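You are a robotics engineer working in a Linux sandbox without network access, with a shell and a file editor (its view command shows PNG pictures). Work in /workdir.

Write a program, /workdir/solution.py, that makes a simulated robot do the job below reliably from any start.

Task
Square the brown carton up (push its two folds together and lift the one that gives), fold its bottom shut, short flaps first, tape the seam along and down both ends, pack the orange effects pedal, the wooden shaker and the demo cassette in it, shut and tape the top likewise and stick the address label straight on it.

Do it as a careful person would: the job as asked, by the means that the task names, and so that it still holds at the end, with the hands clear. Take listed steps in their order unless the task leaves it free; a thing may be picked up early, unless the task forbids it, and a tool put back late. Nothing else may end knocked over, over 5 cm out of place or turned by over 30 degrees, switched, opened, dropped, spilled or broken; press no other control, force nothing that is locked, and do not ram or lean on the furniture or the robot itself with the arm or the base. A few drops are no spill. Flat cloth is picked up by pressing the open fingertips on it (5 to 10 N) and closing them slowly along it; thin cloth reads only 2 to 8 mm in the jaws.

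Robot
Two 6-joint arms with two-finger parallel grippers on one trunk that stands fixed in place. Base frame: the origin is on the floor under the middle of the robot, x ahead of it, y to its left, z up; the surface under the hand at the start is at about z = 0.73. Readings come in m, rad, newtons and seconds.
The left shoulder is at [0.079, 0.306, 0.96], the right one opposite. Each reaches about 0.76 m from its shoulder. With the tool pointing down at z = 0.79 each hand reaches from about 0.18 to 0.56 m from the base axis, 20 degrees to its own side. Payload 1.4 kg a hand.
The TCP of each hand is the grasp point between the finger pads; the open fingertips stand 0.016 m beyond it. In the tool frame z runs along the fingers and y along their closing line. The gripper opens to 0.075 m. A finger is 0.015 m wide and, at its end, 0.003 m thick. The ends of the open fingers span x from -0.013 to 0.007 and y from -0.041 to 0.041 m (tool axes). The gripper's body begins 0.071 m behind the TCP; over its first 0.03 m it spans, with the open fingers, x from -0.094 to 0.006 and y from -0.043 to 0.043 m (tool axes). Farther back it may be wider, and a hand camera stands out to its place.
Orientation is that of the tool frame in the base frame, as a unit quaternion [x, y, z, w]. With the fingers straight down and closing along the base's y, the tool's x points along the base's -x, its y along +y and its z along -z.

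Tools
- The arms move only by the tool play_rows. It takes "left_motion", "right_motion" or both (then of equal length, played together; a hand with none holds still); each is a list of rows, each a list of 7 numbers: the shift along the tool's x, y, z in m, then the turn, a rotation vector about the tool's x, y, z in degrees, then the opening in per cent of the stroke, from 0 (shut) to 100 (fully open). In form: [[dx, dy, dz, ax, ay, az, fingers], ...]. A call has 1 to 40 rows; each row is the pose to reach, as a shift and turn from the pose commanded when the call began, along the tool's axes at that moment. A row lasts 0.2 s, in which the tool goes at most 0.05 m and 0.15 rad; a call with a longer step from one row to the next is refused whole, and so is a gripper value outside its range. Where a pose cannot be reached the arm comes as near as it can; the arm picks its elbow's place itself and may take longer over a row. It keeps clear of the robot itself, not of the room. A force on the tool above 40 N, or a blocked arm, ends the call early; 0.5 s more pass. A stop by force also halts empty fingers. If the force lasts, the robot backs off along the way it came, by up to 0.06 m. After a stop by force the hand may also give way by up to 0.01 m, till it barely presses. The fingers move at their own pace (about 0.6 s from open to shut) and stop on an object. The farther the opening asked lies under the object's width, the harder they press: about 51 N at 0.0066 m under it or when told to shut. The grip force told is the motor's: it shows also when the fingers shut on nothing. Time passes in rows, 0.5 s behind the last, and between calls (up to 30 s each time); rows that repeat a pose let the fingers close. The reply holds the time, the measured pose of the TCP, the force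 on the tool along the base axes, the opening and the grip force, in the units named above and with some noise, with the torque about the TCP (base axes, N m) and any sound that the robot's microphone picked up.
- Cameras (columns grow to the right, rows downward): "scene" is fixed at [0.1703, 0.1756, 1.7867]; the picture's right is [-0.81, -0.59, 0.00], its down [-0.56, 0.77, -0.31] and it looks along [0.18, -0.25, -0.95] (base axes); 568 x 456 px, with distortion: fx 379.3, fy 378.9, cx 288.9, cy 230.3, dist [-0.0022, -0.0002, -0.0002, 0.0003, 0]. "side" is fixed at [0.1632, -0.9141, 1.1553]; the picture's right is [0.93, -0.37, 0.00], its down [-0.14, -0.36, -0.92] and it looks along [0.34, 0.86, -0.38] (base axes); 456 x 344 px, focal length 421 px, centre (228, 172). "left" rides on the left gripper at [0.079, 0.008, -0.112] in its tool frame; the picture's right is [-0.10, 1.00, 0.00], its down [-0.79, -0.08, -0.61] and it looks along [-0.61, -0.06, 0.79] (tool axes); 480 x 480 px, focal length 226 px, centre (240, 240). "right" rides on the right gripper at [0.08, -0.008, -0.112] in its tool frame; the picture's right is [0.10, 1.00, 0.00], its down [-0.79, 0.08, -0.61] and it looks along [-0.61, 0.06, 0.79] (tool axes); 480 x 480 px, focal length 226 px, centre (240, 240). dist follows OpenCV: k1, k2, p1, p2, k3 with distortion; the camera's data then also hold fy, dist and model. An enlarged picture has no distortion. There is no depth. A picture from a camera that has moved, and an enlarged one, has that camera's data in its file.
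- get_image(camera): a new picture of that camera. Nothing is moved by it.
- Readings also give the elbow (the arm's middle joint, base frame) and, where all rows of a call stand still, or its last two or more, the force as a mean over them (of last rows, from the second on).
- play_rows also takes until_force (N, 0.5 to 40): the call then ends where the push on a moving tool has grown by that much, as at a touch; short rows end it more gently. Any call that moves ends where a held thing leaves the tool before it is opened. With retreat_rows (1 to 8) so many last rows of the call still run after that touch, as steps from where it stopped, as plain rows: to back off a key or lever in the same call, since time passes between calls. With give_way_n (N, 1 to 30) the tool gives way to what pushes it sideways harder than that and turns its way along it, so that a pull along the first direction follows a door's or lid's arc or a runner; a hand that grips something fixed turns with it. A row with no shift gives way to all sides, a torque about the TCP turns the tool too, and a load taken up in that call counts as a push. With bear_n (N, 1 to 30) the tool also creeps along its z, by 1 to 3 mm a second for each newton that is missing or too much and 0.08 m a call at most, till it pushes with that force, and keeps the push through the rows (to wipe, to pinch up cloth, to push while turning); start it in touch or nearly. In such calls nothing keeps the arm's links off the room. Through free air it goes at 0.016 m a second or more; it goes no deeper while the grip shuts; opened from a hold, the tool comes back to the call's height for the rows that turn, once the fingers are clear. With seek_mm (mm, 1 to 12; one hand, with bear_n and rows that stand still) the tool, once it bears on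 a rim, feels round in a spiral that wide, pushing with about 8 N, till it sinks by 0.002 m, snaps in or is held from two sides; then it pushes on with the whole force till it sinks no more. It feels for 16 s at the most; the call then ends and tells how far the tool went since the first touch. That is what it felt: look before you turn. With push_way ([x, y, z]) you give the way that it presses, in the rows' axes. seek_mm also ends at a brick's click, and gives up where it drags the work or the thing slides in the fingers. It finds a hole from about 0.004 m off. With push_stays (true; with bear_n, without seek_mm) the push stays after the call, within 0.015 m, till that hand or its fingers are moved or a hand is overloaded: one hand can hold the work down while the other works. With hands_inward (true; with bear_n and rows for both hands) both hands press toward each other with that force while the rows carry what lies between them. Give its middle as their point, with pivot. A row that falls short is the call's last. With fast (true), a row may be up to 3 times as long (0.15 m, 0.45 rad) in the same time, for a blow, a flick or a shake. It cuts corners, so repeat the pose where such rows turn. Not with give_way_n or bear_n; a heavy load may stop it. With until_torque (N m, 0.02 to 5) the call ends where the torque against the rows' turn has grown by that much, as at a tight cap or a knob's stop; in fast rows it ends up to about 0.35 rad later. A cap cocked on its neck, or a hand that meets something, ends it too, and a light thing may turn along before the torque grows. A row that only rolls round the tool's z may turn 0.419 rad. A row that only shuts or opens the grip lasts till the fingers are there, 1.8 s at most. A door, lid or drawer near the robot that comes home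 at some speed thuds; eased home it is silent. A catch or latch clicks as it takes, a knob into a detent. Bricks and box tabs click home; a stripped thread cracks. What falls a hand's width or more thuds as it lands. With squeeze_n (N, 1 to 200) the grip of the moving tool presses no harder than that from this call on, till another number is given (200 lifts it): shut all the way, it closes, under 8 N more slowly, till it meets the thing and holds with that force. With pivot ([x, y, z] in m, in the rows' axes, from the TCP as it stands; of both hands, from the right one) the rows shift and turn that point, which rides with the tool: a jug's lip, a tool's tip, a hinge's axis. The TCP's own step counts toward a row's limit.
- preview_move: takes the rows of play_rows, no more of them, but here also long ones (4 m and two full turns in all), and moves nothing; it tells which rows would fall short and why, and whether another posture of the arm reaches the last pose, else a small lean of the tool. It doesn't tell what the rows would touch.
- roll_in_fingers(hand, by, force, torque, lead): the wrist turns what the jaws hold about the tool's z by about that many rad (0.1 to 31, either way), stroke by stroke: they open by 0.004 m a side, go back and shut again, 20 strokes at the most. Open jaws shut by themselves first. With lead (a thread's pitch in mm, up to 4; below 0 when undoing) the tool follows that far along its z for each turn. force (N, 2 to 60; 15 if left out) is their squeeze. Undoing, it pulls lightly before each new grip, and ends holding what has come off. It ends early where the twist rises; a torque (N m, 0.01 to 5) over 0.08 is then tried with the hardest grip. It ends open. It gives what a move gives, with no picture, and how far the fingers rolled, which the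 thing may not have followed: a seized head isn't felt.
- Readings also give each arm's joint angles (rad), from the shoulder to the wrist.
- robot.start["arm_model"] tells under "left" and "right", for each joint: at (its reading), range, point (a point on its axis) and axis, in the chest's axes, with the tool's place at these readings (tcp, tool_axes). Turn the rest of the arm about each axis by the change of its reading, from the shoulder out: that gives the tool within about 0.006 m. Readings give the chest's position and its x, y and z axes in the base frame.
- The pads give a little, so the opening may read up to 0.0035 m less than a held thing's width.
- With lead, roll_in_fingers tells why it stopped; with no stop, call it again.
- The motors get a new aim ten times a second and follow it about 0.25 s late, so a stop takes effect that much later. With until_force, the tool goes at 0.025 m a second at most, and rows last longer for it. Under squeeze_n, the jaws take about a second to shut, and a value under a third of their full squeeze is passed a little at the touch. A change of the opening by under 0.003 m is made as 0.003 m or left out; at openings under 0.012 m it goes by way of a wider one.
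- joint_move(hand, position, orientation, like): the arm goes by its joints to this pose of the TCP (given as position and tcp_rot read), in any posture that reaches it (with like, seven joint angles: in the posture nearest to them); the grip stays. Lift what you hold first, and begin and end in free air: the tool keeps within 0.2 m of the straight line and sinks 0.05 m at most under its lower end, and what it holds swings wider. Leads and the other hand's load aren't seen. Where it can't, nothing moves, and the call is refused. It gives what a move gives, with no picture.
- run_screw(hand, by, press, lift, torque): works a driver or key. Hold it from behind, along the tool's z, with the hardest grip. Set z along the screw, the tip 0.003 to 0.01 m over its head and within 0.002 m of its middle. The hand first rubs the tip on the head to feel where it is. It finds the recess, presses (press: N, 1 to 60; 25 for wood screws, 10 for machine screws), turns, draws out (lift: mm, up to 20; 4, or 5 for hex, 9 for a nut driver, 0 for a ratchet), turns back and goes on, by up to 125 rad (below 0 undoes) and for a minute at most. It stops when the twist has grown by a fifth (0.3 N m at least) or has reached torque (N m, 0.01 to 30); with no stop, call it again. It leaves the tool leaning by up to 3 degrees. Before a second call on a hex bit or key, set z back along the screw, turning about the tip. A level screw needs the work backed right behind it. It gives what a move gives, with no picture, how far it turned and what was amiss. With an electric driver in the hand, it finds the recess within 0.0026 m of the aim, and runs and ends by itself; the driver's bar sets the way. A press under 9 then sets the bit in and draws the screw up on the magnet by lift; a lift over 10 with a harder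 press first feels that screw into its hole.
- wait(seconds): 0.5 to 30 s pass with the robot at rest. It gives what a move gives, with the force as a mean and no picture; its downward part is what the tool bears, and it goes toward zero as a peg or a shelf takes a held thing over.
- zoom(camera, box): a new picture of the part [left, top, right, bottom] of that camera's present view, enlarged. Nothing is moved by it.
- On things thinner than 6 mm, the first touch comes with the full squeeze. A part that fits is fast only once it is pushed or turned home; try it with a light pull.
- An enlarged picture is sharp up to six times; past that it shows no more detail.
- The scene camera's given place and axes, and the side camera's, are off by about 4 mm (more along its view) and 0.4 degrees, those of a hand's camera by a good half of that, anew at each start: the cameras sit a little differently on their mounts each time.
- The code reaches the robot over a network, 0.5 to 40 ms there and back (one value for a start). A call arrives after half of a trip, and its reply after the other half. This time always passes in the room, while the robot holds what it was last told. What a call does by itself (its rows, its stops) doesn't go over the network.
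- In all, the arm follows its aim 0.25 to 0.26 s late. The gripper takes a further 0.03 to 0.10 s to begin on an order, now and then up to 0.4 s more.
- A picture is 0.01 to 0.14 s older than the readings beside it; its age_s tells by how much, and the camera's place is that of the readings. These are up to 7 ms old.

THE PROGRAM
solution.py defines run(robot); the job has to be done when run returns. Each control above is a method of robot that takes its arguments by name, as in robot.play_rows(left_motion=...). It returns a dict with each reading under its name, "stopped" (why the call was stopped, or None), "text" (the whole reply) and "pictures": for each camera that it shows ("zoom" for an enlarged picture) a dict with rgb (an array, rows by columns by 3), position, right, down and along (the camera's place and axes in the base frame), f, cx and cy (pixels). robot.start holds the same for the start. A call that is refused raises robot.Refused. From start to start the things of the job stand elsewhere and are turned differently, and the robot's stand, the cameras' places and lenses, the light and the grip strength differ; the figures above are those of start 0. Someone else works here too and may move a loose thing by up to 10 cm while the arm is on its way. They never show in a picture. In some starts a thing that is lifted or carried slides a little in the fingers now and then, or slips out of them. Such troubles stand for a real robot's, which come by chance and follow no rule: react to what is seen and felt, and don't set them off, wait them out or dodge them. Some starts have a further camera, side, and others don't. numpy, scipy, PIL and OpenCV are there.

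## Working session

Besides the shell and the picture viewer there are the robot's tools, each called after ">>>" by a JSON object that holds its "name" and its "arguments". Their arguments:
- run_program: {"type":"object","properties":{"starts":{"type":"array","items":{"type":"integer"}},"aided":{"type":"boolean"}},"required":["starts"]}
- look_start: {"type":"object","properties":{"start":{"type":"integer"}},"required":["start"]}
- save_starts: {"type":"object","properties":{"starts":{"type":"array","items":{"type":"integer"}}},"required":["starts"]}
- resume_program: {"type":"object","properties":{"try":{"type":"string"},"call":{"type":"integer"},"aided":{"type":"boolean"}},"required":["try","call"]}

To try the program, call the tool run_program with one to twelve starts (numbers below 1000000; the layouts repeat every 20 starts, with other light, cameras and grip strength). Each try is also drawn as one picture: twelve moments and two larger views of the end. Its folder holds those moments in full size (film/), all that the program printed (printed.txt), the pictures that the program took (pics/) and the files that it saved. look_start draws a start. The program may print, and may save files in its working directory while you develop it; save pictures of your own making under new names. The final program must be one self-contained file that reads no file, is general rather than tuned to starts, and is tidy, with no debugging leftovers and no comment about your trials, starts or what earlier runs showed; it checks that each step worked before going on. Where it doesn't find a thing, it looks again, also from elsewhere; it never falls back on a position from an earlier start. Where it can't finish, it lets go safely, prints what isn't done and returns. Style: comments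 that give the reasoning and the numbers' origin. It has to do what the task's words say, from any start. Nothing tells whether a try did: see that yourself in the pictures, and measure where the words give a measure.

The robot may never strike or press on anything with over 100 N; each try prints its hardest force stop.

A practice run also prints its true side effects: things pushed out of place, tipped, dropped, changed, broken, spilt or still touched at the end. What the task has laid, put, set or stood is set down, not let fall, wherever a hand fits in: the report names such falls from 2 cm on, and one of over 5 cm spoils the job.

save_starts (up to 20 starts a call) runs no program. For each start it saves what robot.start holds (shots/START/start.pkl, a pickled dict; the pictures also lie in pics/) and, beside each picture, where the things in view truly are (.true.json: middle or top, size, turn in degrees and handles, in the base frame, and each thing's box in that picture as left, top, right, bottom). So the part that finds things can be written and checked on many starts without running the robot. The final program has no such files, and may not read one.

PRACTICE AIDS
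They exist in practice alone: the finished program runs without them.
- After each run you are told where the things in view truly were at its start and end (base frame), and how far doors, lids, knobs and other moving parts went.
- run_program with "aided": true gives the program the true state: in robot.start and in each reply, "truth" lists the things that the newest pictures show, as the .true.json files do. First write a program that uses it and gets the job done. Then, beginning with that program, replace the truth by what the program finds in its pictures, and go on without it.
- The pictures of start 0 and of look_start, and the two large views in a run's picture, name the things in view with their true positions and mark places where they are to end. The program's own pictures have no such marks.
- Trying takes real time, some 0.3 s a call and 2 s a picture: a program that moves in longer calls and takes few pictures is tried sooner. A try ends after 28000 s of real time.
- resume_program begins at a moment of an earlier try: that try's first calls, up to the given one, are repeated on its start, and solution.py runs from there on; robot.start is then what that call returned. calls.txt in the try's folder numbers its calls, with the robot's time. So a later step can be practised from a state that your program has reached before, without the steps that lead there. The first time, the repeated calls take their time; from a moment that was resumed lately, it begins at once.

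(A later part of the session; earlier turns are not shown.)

```bash
cd /workdir; cat src/d_sight.py src/e_sizes.py src/f_look.py
```

```text
from c_space import *

# Colours as (log R/G, log B/G) less those of the green bench top, which takes out each camera's cast.
TINTS = {"bench": (0, 0), "grey": (0.2, 0.12), "card": (0.41, -0.18), "wood": (0.54, -0.33), "tape": (0.66, -0.76),
         "orange": (0.87, -1.25), "red": (1.25, -0.03), "blue": (-0.5, 0.28), "yellow": (0.33, -0.58)}
COLD = ("bench", "grey", "blue")


def log_colour(rgb):
    logs = np.log(cv2.GaussianBlur(rgb.astype(np.float32), (0, 0), 0.8) + 4)
    return logs[..., [0, 2]] - logs[..., 1:2], logs[..., 1]


def bench_tint(rgb):
    """The bench's colour in a picture of bench and card: where both of them are frequent."""
    tint = log_colour(rgb)[0].reshape(-1, 2)
    bins = np.arange(-0.5, 0.11, 0.01)
    counts = [ndimage.gaussian_filter(np.histogram2d(*(tint - TINTS[name]).T, bins=[bins, bins])[0], 2)
              for name in ("bench", "card")]
    return bins[list(np.unravel_index((counts[0] * counts[1]).argmax(), counts[0].shape))] + 0.005


def silhouette(view, hulls, scale=1):
    """The picture's mask of a union of convex bodies."""
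    mask = np.zeros((scale * view.size[::-1]).astype(int), np.uint8)
    pixels = np.clip(((view.pixel(np.concatenate(hulls)) + 0.5) * scale - 0.5) * 16, -1e5, 1e5).round().astype(np.int32)
    first = 0
    for hull in hulls:
        cv2.fillConvexPoly(mask, cv2.convexHull(pixels[first:first + len(hull)]), 1, shift=4)
        first += len(hull)
    return mask


def robot_hulls(arm, q, opening):
    """An arm as convex bodies with 4 mm to spare: two fingers, the gripper's parts, the links."""
    own = hand_balls(opening)
    balls, finger = arm_balls(arm, q, own), np.arange(48)
    parts = [finger[own[finger, 1] < 0], finger[own[finger, 1] > 0], np.r_[48:60], np.r_[60:63], np.r_[63:68],
             np.r_[68:75], np.r_[68, 75, 76], np.r_[62, 74, 77, 78]]
    rays = unit(np.vstack([CUBE, np.eye(3), -np.eye(3)]))
    return [(balls[part, None, :3] + (1.1 * balls[part, None, 3:] + 0.004) * rays).reshape(-1, 3) for part in parts]


class Picture:
    """A view with its colours sorted out. `hidden` marks what the robot itself covers."""

    def __init__(self, view, bench, hidden):
        self.view, self.hidden = view, hidden > 0
        tint, self.light = log_colour(view.rgb)
        self.far = {name: np.linalg.norm(tint - bench - colour, axis=-1) for name, colour in TINTS.items()}
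        bench = self.light[self.far["bench"] < 0.1]
        self.light -= np.median(bench if len(bench) else self.light)
        # Under a grey level of 12 the colour is noise; from 30 on it is sound.
        # What is grey and darker than the bench may be a part of the robot, and so tells nothing.
        murky = (self.far["grey"] < 0.17) & (self.light < -0.3)
        self.trust = np.clip((view.rgb[..., 1] - 12.0) / 18, 0, 1) * ~self.hidden * ~murky

    def evidence(self, *names):
        """From 1 where a pixel has one of these colours to -1 where it has another; 0 where it can't be told."""
        if names == ("white",):
            # Paper is 0.45 to 0.8 lighter than the bench in log terms; other grey things here are darker than it.
            return np.minimum(self.evidence("grey"), np.clip((self.light - 0.1) * 5, -1, 1)) * ~self.hidden
        own = np.min([self.far[name] for name in names], 0)
        other = np.min([far for name, far in self.far.items() if name not in names], 0)
        evidence = np.clip(2 * (other - own) / (other + own), -1, 1) * self.trust
        if names[0] not in COLD:
            # Shade and sheen turn one warm colour into another, so those speak only weakly against each other.
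            evidence[(evidence < 0) & (other < np.min([self.far[name] for name in COLD], 0))] *= 0.15
        return evidence.astype(np.float32)


def covered(view, evidence, hulls):
    return float(np.vdot(evidence, silhouette(view, hulls).astype(np.float32)))


def best_fit(score, start, steps, rounds=3):
    """The parameters near `start` with the highest score; `steps` are their likely errors."""
    x, steps = np.array(start, float), np.array(steps, float)
    for size in 0.35 ** np.arange(rounds):
        simplex = np.vstack([0 * x, np.eye(len(x))]) - 1 / (len(x) + 1)
        simplex[0] = 0
        found = optimize.minimize(lambda d: -score(x + d * steps * size), 0 * x, method="Nelder-Mead",
                                  options=dict(initial_simplex=simplex, xatol=0.06, fatol=1e9, maxfev=60 * len(x)))
        x = x + found.x * steps * size
    return x


def agreement(view, evidence, hulls):
    """How well a shape matches, from 0 to 1: it has the colour inside its outline and lacks it just outside.

    A shape with less than half of its outline in sight matches the less for it.
    """
    inside = silhouette(view, hulls)
    width = int(np.clip(np.sqrt(inside.sum()) / 15, 1, 8))
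    near, far = (cv2.dilate(inside, np.ones((2 * k + 1,) * 2, np.uint8)) for k in (1, 1 + width))
    inner, outer = evidence[inside > 0], evidence[far > near]
    whole = cv2.convexHull(view.pixel(np.concatenate(hulls)).astype(np.float32))
    share = np.count_nonzero(outer) / (cv2.arcLength(whole, True) * width + 1)
    within, without = (np.maximum(part, 0).sum() / (np.abs(part).sum() + 1) for part in (inner, outer))
    return float(within - without) * min(1.0, share / 0.5)


def blobs(mask, least):
    """The pixels (column, row) of each patch of at least so many, the largest first."""
    count, labels, stats, _ = cv2.connectedComponentsWithStats(mask.astype(np.uint8))
    order = sorted(range(1, count), key=lambda i: -stats[i, cv2.CC_STAT_AREA])
    return [np.argwhere(labels == i)[:, ::-1] for i in order if stats[i, cv2.CC_STAT_AREA] >= least]
from d_sight import *

# The carton, measured on pictures of it: half the distance between its walls' mid-planes, the card's thickness.
LONG, SHORT, CARD = 0.1067, 0.0767, 0.0033
# Half the height of the walls: to the hinges of the long flaps, and to those of the short ones. The flaps' length.
RIM, LOW_RIM, FLAP = 0.051, 0.047, 0.0755

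# The flat carton in the frame of its lowest wall (x from fold to fold, y toward its top flaps): four walls with flaps.
FLAT = [span(xs, (-half, half), zs).corners()
        for (x0, x1), rim, inset, zs in (((-0.105, 0.105), RIM, 0.002, (0, 0.0033)),
                                         ((0.105, 0.255), LOW_RIM, 0.004, (0.001, 0.0065)),
                                         ((-0.105, 0.045), LOW_RIM, 0.004, (0.0045, 0.009)),
                                         ((0.045, 0.255), RIM, 0.002, (0.009, 0.0123)))
        for xs, half in (((x0, x1), rim), ((x0 + inset, x1 - inset), rim + FLAP))]
from e_sizes import *

EDGES = [(i, j) for i in range(8) for j in range(i) if np.abs(CUBE[i] - CUBE[j]).sum() == 2]


def sample(image, pixels):
    return ndimage.map_coordinates(image, pixels.T[::-1], order=1, mode="nearest")


def outline(view, boxes):
    """Points, 6 mm apart, on those edges of the boxes that make up their outline in this view."""
    points = np.vstack([np.linspace(box[i], box[j], int(np.linalg.norm(box[i] - box[j]) / 0.006) + 2)[1:-1]
                        for box in boxes for i, j in EDGES])
    pixels = view.pixel(points)
    seen = ((pixels > 3) & (pixels < view.size - 4)).all(1)
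    inside = cv2.erode(silhouette(view, boxes, 2), np.ones((3, 3), np.uint8))
    column, row = (2 * pixels[seen] + 0.5).round().astype(int).T
    return points[seen][inside[row, column] == 0]


def border_map(picture):
    """Each pixel's signed distance from the border between card and bench, and where that means something."""
    card, bench = (ndimage.binary_opening(picture.evidence(name) > 0) for name in ("card", "bench"))
    distance = ndimage.distance_transform_edt(~card) - ndimage.distance_transform_edt(~bench)
    known = ndimage.binary_erosion(ndimage.binary_closing(card | bench, iterations=2), iterations=3)
    return cv2.GaussianBlur(distance, (0, 0), 0.8), known.astype(float)


class Looker(Mover):
    """A body with eyes: takes pictures, gets out of their way and calibrates itself."""

    def __init__(self, robot):
        super().__init__(robot)
        self.lens = {camera: robot.start["pictures"][camera] for camera in self.mounts}
        self.first = {h: self.joints(h) for h in HANDS}
        self.tints = {}

    def expected(self, camera):
        """The view that a camera has just now (with an old picture in it)."""
        view = View(self.lens[camera], self.mounts[camera])
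        if camera in HANDS:
            view.pose = self.pose(camera) * self.mounts[camera] * CAMERA[camera]
        return view

    def shoot(self, camera, points=None):
        """A camera's picture as it comes; with `points`, of the part that holds them, enlarged."""
        if points is None:
            return self.call("get_image", camera=camera)["pictures"][camera]
        view = self.expected(camera)
        pixels = np.clip(view.pixel(points), 20, view.size - 20)
        box = np.r_[pixels.min(0) - 20, pixels.max(0) + 20]
        return self.call("zoom", camera=camera, box=box.tolist())["pictures"]["zoom"]

    def develop(self, camera, data):
        """A picture that was taken with the arms where they are now, ready for use."""
        view = self.view(camera, data)
        hulls = [block.corners() for block in self.trunk[:1]]
        for h in HANDS:
            parts = robot_hulls(self.arm[h], self.joints(h), self.width(h))
            hulls += parts[:3] if h == camera else parts
        ahead = [hull[(hull - view.pose.p) @ view.pose.R[:, 2] > 0.01] for hull in hulls]
        if camera not in self.tints:
            self.tints[camera] = bench_tint(view.rgb)
        return Picture(view, self.tints[camera], silhouette(view, [hull for hull in ahead if len(hull)]))

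    def look(self, camera="scene", points=None):
        return self.develop(camera, self.shoot(camera, points))

    def sight_lines(self, points):
        """The scene camera's lines of sight to these points, as an obstacle."""
        eye = self.expected("scene").pose.p
        along = np.arange(0, 0.62, 0.03)[:, None, None]
        return Cloud("view", sized((points + along * unit(eye - points)).reshape(-1, 3), 0.01))

    def park(self, hand, obstacles, points=None):
        """Draw a hand back beside its shoulder, where it hides the least of `points` from the scene camera."""
        arm, side = self.arm[hand], 1 if hand == "left" else -1
        poses = Pose.stack([by_tip(arm.base + r * heading(side * azimuth) + rise * UP,
                                   sin(lean) * heading(side * azimuth) - cos(lean) * UP, -heading(side * (azimuth + roll)))
                            for r, lean in ((0.17, 20), (0.22, 25), (0.27, 45), (0.33, 60)) for rise in (0.02, 0.07)
                            for azimuth in (0, 20, 40, 60, 80) for roll in (-45, 0, 45)])
        q = arm.solve(poses)[0]
        score = np.minimum(self.ease(hand, poses, list(obstacles) + [self.other(hand)]), 0.8)
        score -= 0.03 * np.linalg.norm(q - self.joints(hand), axis=1)
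        if points is not None:
            score += 10 * np.minimum(clearance(arm_balls(arm, q, self.carried(hand)), [self.sight_lines(points)]), 0.02)
        self.travel(hand, poses[int(score.argmax())], obstacles)

    def clear_view(self, points, obstacles, hands=HANDS):
        """Park the hands that stand between the scene camera and these points."""
        for h in hands:
            if clearance(arm_balls(self.arm[h], self.joints(h), self.carried(h)), [self.sight_lines(points)]) < 0.01:
                self.park(h, obstacles, points)

    def viewpoints(self, hand, point, obstacles, count):
        """Poses that show a point to the hand's camera, with the joints' angles as unlike as can be."""
        axes = orientations(80)
        camera = Pose(R=axes) * CAMERA[hand]
        # The fingers cover the lower part of the picture, so the point goes a little above its middle.
        line = unit(camera.R[..., 2] - 0.3 * camera.R[..., 1])
        poses = Pose(np.vstack([point - far * line - camera.p for far in (0.25, 0.33)]), np.vstack([axes, axes]))
        poses = poses[np.tile(camera.R[:, 2, 2], 2) < -0.5]
        ease = self.ease(hand, poses, list(obstacles) + [self.other(hand)], (), 0.0)
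        poses = poses[ease >= min(0.6, np.sort(ease)[-count])]
        q = self.arm[hand].solve(poses)[0]
        chosen = [0]
        for _ in range(count):
            unlike = np.linalg.norm((q[:, None] - q[chosen]) * vec(2, 1, 1, 1, 1, 0.7), axis=-1).min(1)
            chosen.append(int(unlike.argmax()))
        return [poses[i] for i in sorted(chosen[1:], key=lambda i: q[i, 5])]

    def calibrate(self, place, shots):
        """Find the errors of both arms and the three cameras from (camera, joints, picture) of the flat carton.

        The flat carton is a target of known size that lies on the bench, roughly at `place` (x, y, degrees).
        Returns its exact place and the share of its outline that then fits within 1.5 pixels.
        """
        # Likely errors: six joint zeros and the base's shift and turn for each arm, each camera's mount, the carton.
        arm_mean = np.r_[vec(0, 0.6, 0, 0, 0, 0) * DEG, 0, 0, 0, 0, -0.9 * DEG, 0]
        arm_spread = np.r_[vec(0.5, 0.4, 0.4, 2.2, 2, 3) * DEG, [0.012] * 3, [0.3 * DEG] * 3]
        mean = np.r_[arm_mean, arm_mean, np.zeros(18), place]
        spread = np.r_[arm_spread, arm_spread, np.tile([0.0025] * 3 + [0.25 * DEG] * 3, 2),
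                       0.004, 0.004, 0.008, [0.4 * DEG] * 3, 0.03, 0.03, 3]
        angles = {h: np.array([self.first[h]] + [q for camera, q, _ in shots if camera == h]) for h in HANDS}
        told = {h: self.read[h].chain(angles[h])[0] for h in HANDS}
        maps = [border_map(picture) for _, _, picture in shots]

        def apply(x):
            """Take these errors as true; returns the carton's frame and the tools' errors at the start."""
            p = mean + spread * x
            self.mounts["scene"] = slight(p[36:42], np.array(self.lens["scene"]["position"]))
            corrections, off = {"scene": itertools.repeat(self.mounts["scene"])}, []
            for k, h in enumerate(HANDS):
                self.arm[h] = self.read[h].corrected(p[12 * k:12 * k + 12])
                self.mounts[h] = slight(p[24 + 6 * k:30 + 6 * k], CAMERA[h].p)
                true = self.arm[h].chain(angles[h])[0]
                moved = true * self.mounts[h] * told[h].inv()
                corrections[h] = iter([moved[i] for i in range(1, len(moved.p))])
                off.append(true.p[0] - told[h].p[0])
            for camera, _, picture in shots:
                picture.view.pose = next(corrections[camera]) * picture.view.given
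            return flat_pose(*p[42:]), np.concatenate(off)

        def misses(x):
            frame, off = apply(x)
            gaps = [sample(distance, picture.view.pixel(frame(points)))
                    for (_, _, picture), (distance, _), points in zip(shots, maps, outlines)]
            return np.concatenate(gaps), off

        def residuals(x):
            gaps, off = misses(x)
            # Far misses count little. Neighbouring points err alike, so about ten of them make one measurement.
            # The robot's readings are true within 2 mm in the pose that it starts in.
            return np.r_[np.sign(gaps) * np.sqrt(np.log1p((gaps / scale) ** 2) / 3), x, off / 0.002]

        x = np.zeros(len(mean))
        for scale in (16, 8, 4, 2, 1, 1):
            frame = apply(x)[0]
            outlines = []
            for (_, _, picture), (_, known) in zip(shots, maps):
                points = outline(picture.view, [frame(box) for box in FLAT])
                outlines.append(frame.inv()(points[sample(known, picture.view.pixel(points)) > 0.9]))
            x = optimize.least_squares(residuals, x, diff_step=None, max_nfev=8, ftol=1e-3).x
        return (mean + spread * x)[42:], float(np.mean(np.abs(misses(x)[0]) < 1.5))
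```

```bash
cd /workdir; cat src/g_things.py src/h_survey.py
```

```text
from f_look import *


def disc(x, y, radius, z0, z1):
    rim = vec(x, y, 0) + radius * heading(np.arange(0, 360, 15))
    return np.vstack([rim + z0 * UP, rim + z1 * UP])


def upright(length, width, height):
    return span((-length / 2, length / 2), (-width / 2, width / 2), (0, height))


def place_of(frame):
    return np.r_[frame.p[:2], bearing(frame.R[:, 0])]


class Thing:
    """A rigid thing, known by its colours and its shape. Its frame has z up and lies on the bench.

    The first colour is its own mark; the others are further ones, or what its edges blur into.
    `hulls` are the convex parts that have these colours, `blocks` all that it fills.
    """

    def __init__(self, name, colours, hulls, blocks):
        self.name, self.colours, self.hulls, self.blocks = name, colours, hulls, blocks
        self.frame = None

    def shape(self, frame=None):
        return [(frame or self.frame)(hull) for hull in self.hulls]

    def solid(self, frame=None):
        return [block.within(frame or self.frame, self.name) for block in self.blocks]

    def middle(self):
        return np.vstack(self.shape()).mean(0)

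    def evidence(self, picture, ignore):
        """Evidence of the thing's colours, with its print and knobs filled in and the `ignore` hulls left out."""
        evidence = picture.evidence(*self.colours)
        if ignore:
            evidence = evidence * (silhouette(picture.view, ignore) == 0)
        inside = ndimage.binary_fill_holes(evidence > 0) & (picture.evidence("bench") <= 0)
        return np.where(inside, np.abs(evidence), evidence)

    def fit(self, pictures, guess, ignore=(), steps=(0.012, 0.012, 10), rounds=3):
        """The best place near `guess` (x, y, degrees), and how well it matches in the best picture."""
        maps = [self.evidence(picture, ignore) for picture in pictures]

        def score(place):
            shape = self.shape(flat_pose(*place))
            return sum(covered(picture.view, evidence, shape) for picture, evidence in zip(pictures, maps))

        place = best_fit(score, guess, steps, rounds)
        shape = self.shape(flat_pose(*place))
        return place, max(agreement(picture.view, evidence, shape) for picture, evidence in zip(pictures, maps))

    def candidates(self, picture, allowed, ignore=()):
        """(place, match) wherever the picture may show the thing, the best first; allowed(point) limits the search."""
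        view, evidence, found = picture.view, self.evidence(picture, ignore), []
        middle, mark = np.vstack(self.hulls).mean(0), picture.evidence(self.colours[0]) > 0
        for pixels in blobs(ndimage.binary_opening(evidence > 0), 12)[:25]:
            point = view.hit(pixels.mean(0), BENCH + middle[2])
            if not allowed(point) or mark[pixels[:, 1], pixels[:, 0]].mean() < 0.08:
                continue
            places = [np.r_[(point - turn(UP, angle) @ middle)[:2], angle] for angle in range(0, 360, 20)]
            shapes = [self.shape(flat_pose(*place)) for place in places]
            if 0.2 < len(pixels) / (silhouette(view, shapes[0]).sum() + 1) < 4:
                best = places[int(np.argmax([covered(view, evidence, shape) for shape in shapes]))]
                found.append(self.fit([picture], best, ignore, rounds=2))
        return sorted(found, key=lambda pair: -pair[1])

    def hints(self, picture, allowed, ignore=()):
        """Points where a coarse picture has specks of the thing's own colour, the largest first."""
        mark = (picture.evidence(self.colours[0]) > 0) & (self.evidence(picture, ignore) != 0)
        points = [picture.view.hit(pixels.mean(0), BENCH + 0.03) for pixels in blobs(ndimage.binary_dilation(mark, iterations=2), 30)]
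        return [point for point in points if allowed(point)]


class Flap:
    """A flap of the standing carton: the middle of its hinge, its wall's outward normal, the hinge's direction."""

    def __init__(self, hinge, out):
        self.hinge, self.out, self.along = hinge, out, np.cross(UP, out)

    def direction(self, angle):
        """From the hinge to the free edge, with the flap folded inward by this angle."""
        return UP * cos(angle) - self.out * sin(angle)

    def normal(self, angle):
        return self.direction(angle - 90)

    def point(self, angle, radius, off=0.0):
        return self.hinge + radius * self.direction(angle) + off * self.normal(angle)


class Carton(Thing):
    """The carton: flat, lying on a long wall with its open end toward the robot, or standing with that end up.

    Its frame has x along the long walls, to the right. It lies under the lower wall's middle, or the standing
    carton's. The sides are 0 and 1 (short; left and right) and 2 and 3 (long; lower or near, and upper or far).
    """

    def __init__(self):
        super().__init__("carton", ("card",), FLAT, [])
        # The angle between the walls, those of the flaps at the end being worked on, and the other end's state.
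        self.reshape(stance="flat", shear=88.0, flaps=np.zeros(4), sealed=False)

    def depth(self):
        """From the middle of the walls to the end that isn't being worked on."""
        return RIM + (CARD / 2 if self.sealed else FLAP)

    def panels(self, shear=None, flaps=None):
        """In the carton's frame: the four walls, the four flaps, and those of the other end."""
        shear, flaps = self.shear if shear is None else shear, self.flaps if flaps is None else flaps
        across, tube = heading(shear), Pose(self.depth() * UP)
        if self.stance != "standing":
            tube = Pose((SHORT * across[0], 0, SHORT * across[1] + CARD / 2), turn(vec(1, 0, 0), 90))
        sides = [(s * vec(LONG, 0, 0), s * across, SHORT, LOW_RIM, 0.071) for s in (-1, 1)]
        sides += [(s * SHORT * across, -s * vec(1, 0, 0), LONG, RIM, 0.103) for s in (-1, 1)]
        walls, ends = [], ([], [])
        for (middle, along, half, rim, flap_half), angle in zip(sides, flaps):
            out = np.cross(along, UP)
            walls.append(Block("wall", tube * Pose(middle, np.column_stack([out, along, UP])), (CARD, 2 * half, 2 * rim)))
            for end, way, bend in zip(ends, (UP, -UP), (angle, 90.0 * self.sealed)):
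                line = way * cos(bend) - out * sin(bend)
                frame = Pose(middle + rim * way + FLAP / 2 * line, np.column_stack([np.cross(along, line), along, line]))
                end.append(Block("flap", tube * frame, (CARD, 2 * flap_half, FLAP)))
        return walls + ends[0] + ends[1]

    def reshape(self, **state):
        self.__dict__.update(state)
        self.hulls = FLAT if self.stance == "flat" else [panel.corners() for panel in self.panels()]
        points = np.vstack(self.hulls)
        self.blocks = [span(*np.column_stack([points.min(0), points.max(0)]))]

    def parts(self, which=range(8), **state):
        """Some of the panels, in the base frame."""
        panels = self.panels(**state)
        return [panels[k].within(self.frame) for k in which]

    def body(self):
        """The standing carton up to its rim."""
        return upright(2 * LONG + CARD, 2 * SHORT + CARD, self.depth() + RIM + CARD / 2).within(self.frame, "carton")

    def flap(self, side, frame=None):
        wall = self.panels()[side].within(frame or self.frame)
        return Flap(wall.frame(0, 0, wall.half[2]), wall.frame.R[:, 0])

    def track(self, picture, ignore):
        """Fit place and shear to a picture, near where they were; returns how well that matches."""
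        if self.stance == "flat":
            place, match = self.fit([picture], place_of(self.frame), ignore)
        else:
            evidence = self.evidence(picture, ignore)

            def shape(x):
                return [flat_pose(*x[:3])(panel.corners()) for panel in self.panels(x[3])]

            x = best_fit(lambda x: covered(picture.view, evidence, shape(x)), np.r_[place_of(self.frame), self.shear],
                         (0.02, 0.02, 8, 8 * (not self.sealed)), 4)
            place, match = x[:3], agreement(picture.view, evidence, shape(x))
            if match > 0.8:
                self.reshape(shear=x[3])
        if match > 0.8:
            self.frame = flat_pose(*place)
        return match

    def guesses(self, picture, stances, allowed, ignore):
        """(match, a carton) for each of these stances on each large patch of card in a picture."""
        view, evidence = picture.view, self.evidence(picture, ignore)
        patches = [pixels for pixels in blobs(ndimage.binary_opening(evidence > 0, iterations=2), 2000)
                   if allowed(view.hit(pixels.mean(0), BENCH + 0.08))]
        for pixels, stance in itertools.product(patches[:2], stances):
            other = copy.copy(self)
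            other.reshape(stance=stance, shear=85.0)
            middle = np.vstack(other.hulls).mean(0)
            point = view.hit(pixels.mean(0), BENCH + middle[2])
            frames = [flat_pose(*(point - turn(UP, angle) @ middle)[:2], angle) for angle in range(-165, 0, 15)]
            other.frame = max(frames, key=lambda frame: covered(view, evidence, other.shape(frame)))
            yield other.track(picture, ignore), other


def the_things():
    """The things of the job, with their sizes as measured on pictures. The long side of each is its x."""
    pedal = Thing("effects pedal", ("orange", "tape", "yellow"), [upright(0.092, 0.039, 0.031).corners()], [upright(0.092, 0.04, 0.039)])
    bar = np.array([(x, 0.0185 * cos(a), 0.018 + 0.0185 * sin(a)) for x in (-0.05, 0.05) for a in range(0, 360, 15)])
    bar[:, 1:] = np.clip((bar[:, 1:] - (0, 0.018)) * 1.13, -0.018, 0.018) + (0, 0.018)  # a square with round corners
    shaker = Thing("shaker", ("wood", "card"), [bar], [upright(0.1, 0.036, 0.036)])
    box = upright(0.109, 0.017, 0.07)
    cassette = Thing("cassette", ("blue", "yellow"), [box.corners()], [box])
    # The tape gun lies on its side, its handle toward -x and its roller at the far end.
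    handle = span((-0.153, -0.023), (-0.029, -0.005), (0.013, 0.045))
    gun = Thing("tape gun", ("red", "tape", "orange"), [disc(0.036, 0.009, 0.054, 0.005, 0.053), handle.corners()],
                [handle, span((-0.018, 0.09), (-0.045, 0.063), (0, 0.058)), span((0.09, 0.155), (-0.065, -0.005), (0, 0.058))])
    # The label lies on its feeder, 75 mm high, and stands out 23 mm over the front (toward -x).
    sheet = span((-0.057, 0.057), (-0.038, 0.038), (0.0745, 0.0755))
    label = Thing("label", ("white",), [sheet.corners()], [span((-0.034, 0.086), (-0.06, 0.06), (0, 0.075)), sheet])
    return {thing.name: thing for thing in (Carton(), pedal, cassette, gun, label, shaker)}


class Ground:
    """The bench seen from above on a 5 mm grid: its extent, and what else stands on it."""

    STEP = 0.005

    def __init__(self, picture, known):
        xs, ys = np.meshgrid(np.arange(0, 1, self.STEP), np.arange(-0.9, 0.7, self.STEP), indexing="ij")
        self.points = np.stack([xs, ys, 0 * xs + BENCH], -1)
        pixels = picture.view.pixel(self.points).astype(np.float32)

        def from_above(mask):
            return cv2.remap(mask.astype(np.uint8), pixels[..., 0], pixels[..., 1], cv2.INTER_NEAREST) > 0

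        green = ndimage.binary_opening(from_above(picture.evidence("bench") > 0), iterations=2)
        patches = blobs(green, 400)
        self.rim = cv2.convexHull(np.vstack([self.at(patch) for patch in patches]))[:, 0].astype(float)
        mine = cv2.dilate(silhouette(picture.view, known), np.ones((7, 7), np.uint8)) if known else 0
        unknown = ~green & from_above(~picture.hidden & (mine == 0)) & (self.depth(self.points) > 0.01)
        white = ndimage.binary_closing(from_above(picture.evidence("white") > 0) & unknown, iterations=3)
        self.blocks = [self.sign(self.at(patch)) for patch in blobs(ndimage.binary_opening(white, iterations=2), 500)]
        for patch in blobs(ndimage.binary_opening(unknown & ~ndimage.binary_fill_holes(white), iterations=1), 20):
            (x, y), size, angle = cv2.minAreaRect(self.at(patch))
            if len(patch) < 6000 and not any(block.distance(vec(x, y, BENCH)) < 0.1 for block in self.blocks if block.name == "sign"):
                # The parts of other jobs are low: none of those within reach is over 6 cm.
                self.blocks.append(upright(size[0] + self.STEP, size[1] + self.STEP, 0.06).within(flat_pose(x, y, angle), "part"))

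    def at(self, patch):
        return self.points[patch[:, 1], patch[:, 0], :2].astype(np.float32)

    @staticmethod
    def sign(points):
        """An instruction sheet that stands on its longest edge facing the robot: 0.3 m high, leaning back 30 degrees."""
        rim = cv2.approxPolyDP(cv2.convexHull(points), 0.012, True)[:, 0].astype(float)
        sides = np.roll(rim, -1, 0) - rim
        k = int(np.argmax(-sides[:, 1]))
        frame = flat_pose(*(rim[k] + sides[k] / 2), bearing(sides[k]) + 90)
        width = np.linalg.norm(sides[k]) / 2 + 0.01
        return span((0, 0.15), (-width, width), (-0.05, 0.31)).within(frame * Pose(R=turn(vec(0, 1, 0), 30)), "sign")

    def depth(self, points):
        """How far points lie inside the bench's rim."""
        sides = unit(np.roll(self.rim, -1, 0) - self.rim)
        inward = np.stack([-sides[:, 1], sides[:, 0]], -1)
        return (points[..., :2] @ inward.T - dot(self.rim, inward)).min(-1)
from g_things import *

BENCH_TOP = span((0.0, 1.2), (-1.0, 1.0), (BENCH - 0.3, BENCH), "bench")
# Before the things are known, the arms keep above all that may lie on the bench.
UNKNOWN = span((0.0, 1.2), (-1.0, 1.0), (BENCH - 0.3, BENCH + 0.09), "low things")
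# The part of the bench on which the job's things may lie.
WORK_AREA = np.array([(x, y, BENCH) for x in np.linspace(0.25, 0.65, 6) for y in np.linspace(-0.55, 0.25, 11)])


def around(point, radius):
    return point + radius * heading(np.arange(0, 360, 45))


class Surveyor(Looker):
    """A robot that finds the job's things and keeps track of them."""

    def __init__(self, robot):
        super().__init__(robot)
        self.things = the_things()
        self.carton = self.things["carton"]
        self.ground = Ground(self.develop("scene", self.lens["scene"]), [])

    def on_bench(self, *but):
        return [thing for thing in self.things.values() if thing.frame is not None and thing not in but]

    def obstacles(self, *but):
        """All that the arms must keep off, but for the things named."""
        return [BENCH_TOP] + self.ground.blocks + [block for thing in self.on_bench(*but) for block in thing.solid()]

    def possible(self, point):
        """Whether one of the job's things can be at this point: on the bench, within reach, not in a sign."""
        signs = [block for block in self.ground.blocks if block.name == "sign"]
        reach = min(np.linalg.norm(point - arm.base) for arm in self.arm.values())
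        return self.ground.depth(point) > -0.02 and reach < 0.78 and point[1] < 0.35 and clearance(sized(point, 0)[None], signs) > 0

    def search(self, thing, obstacles):
        """Find a thing with the scene camera: where it was, where its colour shows, and then all over the bench."""
        others = [hull for other in self.on_bench(thing) for hull in other.shape()]
        radius = 0.07 + np.ptp(np.vstack(thing.hulls), axis=0).max() / 2

        def spots():
            if thing.frame is not None:
                self.clear_view(np.vstack(thing.shape()), obstacles)
                yield thing.middle()
            self.clear_view(WORK_AREA, obstacles)
            yield from thing.hints(self.look(), self.possible, others)[:10]
            yield from (vec(x, y, BENCH) for x in (0.22, 0.37, 0.52, 0.67) for y in np.arange(-0.55, 0.3, 0.16))

        for spot in spots():
            found = thing.candidates(self.look("scene", around(spot, radius)), self.possible, others)
            if found and found[0][1] > 0.5:
                close = self.look("scene", np.vstack(thing.shape(flat_pose(*found[0][0]))))
                place, match = thing.fit([close], found[0][0], others, (0.005, 0.005, 4))
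                if match > 0.65:
                    thing.frame = flat_pose(*place)
                    return True
        return False

    def search_by_hand(self, thing, obstacles):
        """Look for a thing with the hands' cameras, which see behind what hides it from the scene camera."""
        others = [hull for other in self.on_bench(thing) for hull in other.shape()]
        spots = [] if thing.frame is None else [thing.middle()]
        for spot in spots + [vec(0.4, y, BENCH) for y in (-0.15, 0.1, -0.4)]:
            hand = HANDS[int(spot[1] < -0.05)]
            for pose in self.viewpoints(hand, spot, obstacles + [UNKNOWN], 3):
                self.travel(hand, pose, obstacles + [UNKNOWN])
                self.wait()
                picture = self.look(hand)
                found = thing.candidates(picture, self.possible, others)
                if found and found[0][1] > 0.6:
                    thing.frame = flat_pose(*thing.fit([picture], found[0][0], others, (0.005, 0.005, 4))[0])
                    return True
            self.park(hand, obstacles + [UNKNOWN])
        return False

    def find(self, thing, obstacles=None):
        obstacles = self.obstacles() if obstacles is None else obstacles
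        if not (self.search(thing, obstacles) or self.search_by_hand(thing, obstacles)):
            raise Failed(f"the {thing.name} is not to be seen")
        # Carton and label look the same when turned half round; the one lies with x to the right, the other with x ahead.
        if thing is self.carton and thing.frame.R[1, 0] > 0 or thing.name == "label" and thing.frame.R[0, 0] < 0:
            thing.frame = thing.frame.turned(UP, 180, thing.middle())

    def track(self, *stances):
        """Look where the carton has got to. If it isn't as expected, it may also be in one of these other stances."""
        carton = self.carton
        others = [hull for other in self.on_bench(carton) for hull in other.shape()]

        def close_look():
            self.clear_view(np.vstack([np.vstack(carton.shape())[::3], carton.middle()]), self.obstacles())
            points = np.vstack([around(corner, 0.04) for corner in carton.solid()[0].corners()])
            return carton.track(self.look("scene", points), others)

        if close_look() > 0.93:
            return
        self.clear_view(WORK_AREA, self.obstacles())
        wide = self.look("scene", around(carton.middle(), 0.38))
        guesses = list(carton.guesses(wide, (carton.stance,) + stances, self.possible, others))
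        if guesses:
            carton.__dict__.update(max(guesses, key=lambda guess: guess[0])[1].__dict__)
        if close_look() < 0.82:
            raise Failed("the carton does not lie or stand as it should")

    def survey(self):
        """Calibrate arms and cameras on the flat carton, then find everything."""
        flat = self.carton
        for h in HANDS:
            self.park(h, [UNKNOWN] + self.ground.blocks, WORK_AREA)
        self.move({h: [0.0] for h in HANDS})
        self.ground = Ground(self.look(), [])
        rough = [UNKNOWN] + self.ground.blocks
        for _ in range(3):
            self.find(flat, rough)
            before, shots = flat.frame, []
            for h in HANDS:
                for pose in self.viewpoints(h, flat.middle(), rough, 6):
                    self.travel(h, pose, rough)
                    self.wait()
                    shots.append((h, self.joints(h), self.look(h)))
                self.park(h, rough, WORK_AREA)
            self.find(flat, rough)
            if before.gap(flat.frame)[0] > 0.004:
                continue  # someone has moved it in between
            shots.append(("scene", None, self.look("scene", np.vstack(flat.shape()))))
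            told = {h: self.read[h].chain(self.arm[h].solve(self.cmd[h])[0])[0] for h in HANDS}
            place, share = self.calibrate(place_of(flat.frame), shots)
            self.cmd = {h: self.correction(h, self.read[h].solve(told[h])[0]) * told[h] for h in HANDS}
            if share > 0.5:
                break
        else:
            raise Failed("the cameras could not be calibrated")
        flat.frame = flat_pose(*place)
        for thing in list(self.things.values())[1:]:
            self.find(thing, rough)
        self.clear_view(WORK_AREA, rough)
        self.ground = Ground(self.look(), [block.corners() for thing in self.on_bench() for block in thing.solid()])
```

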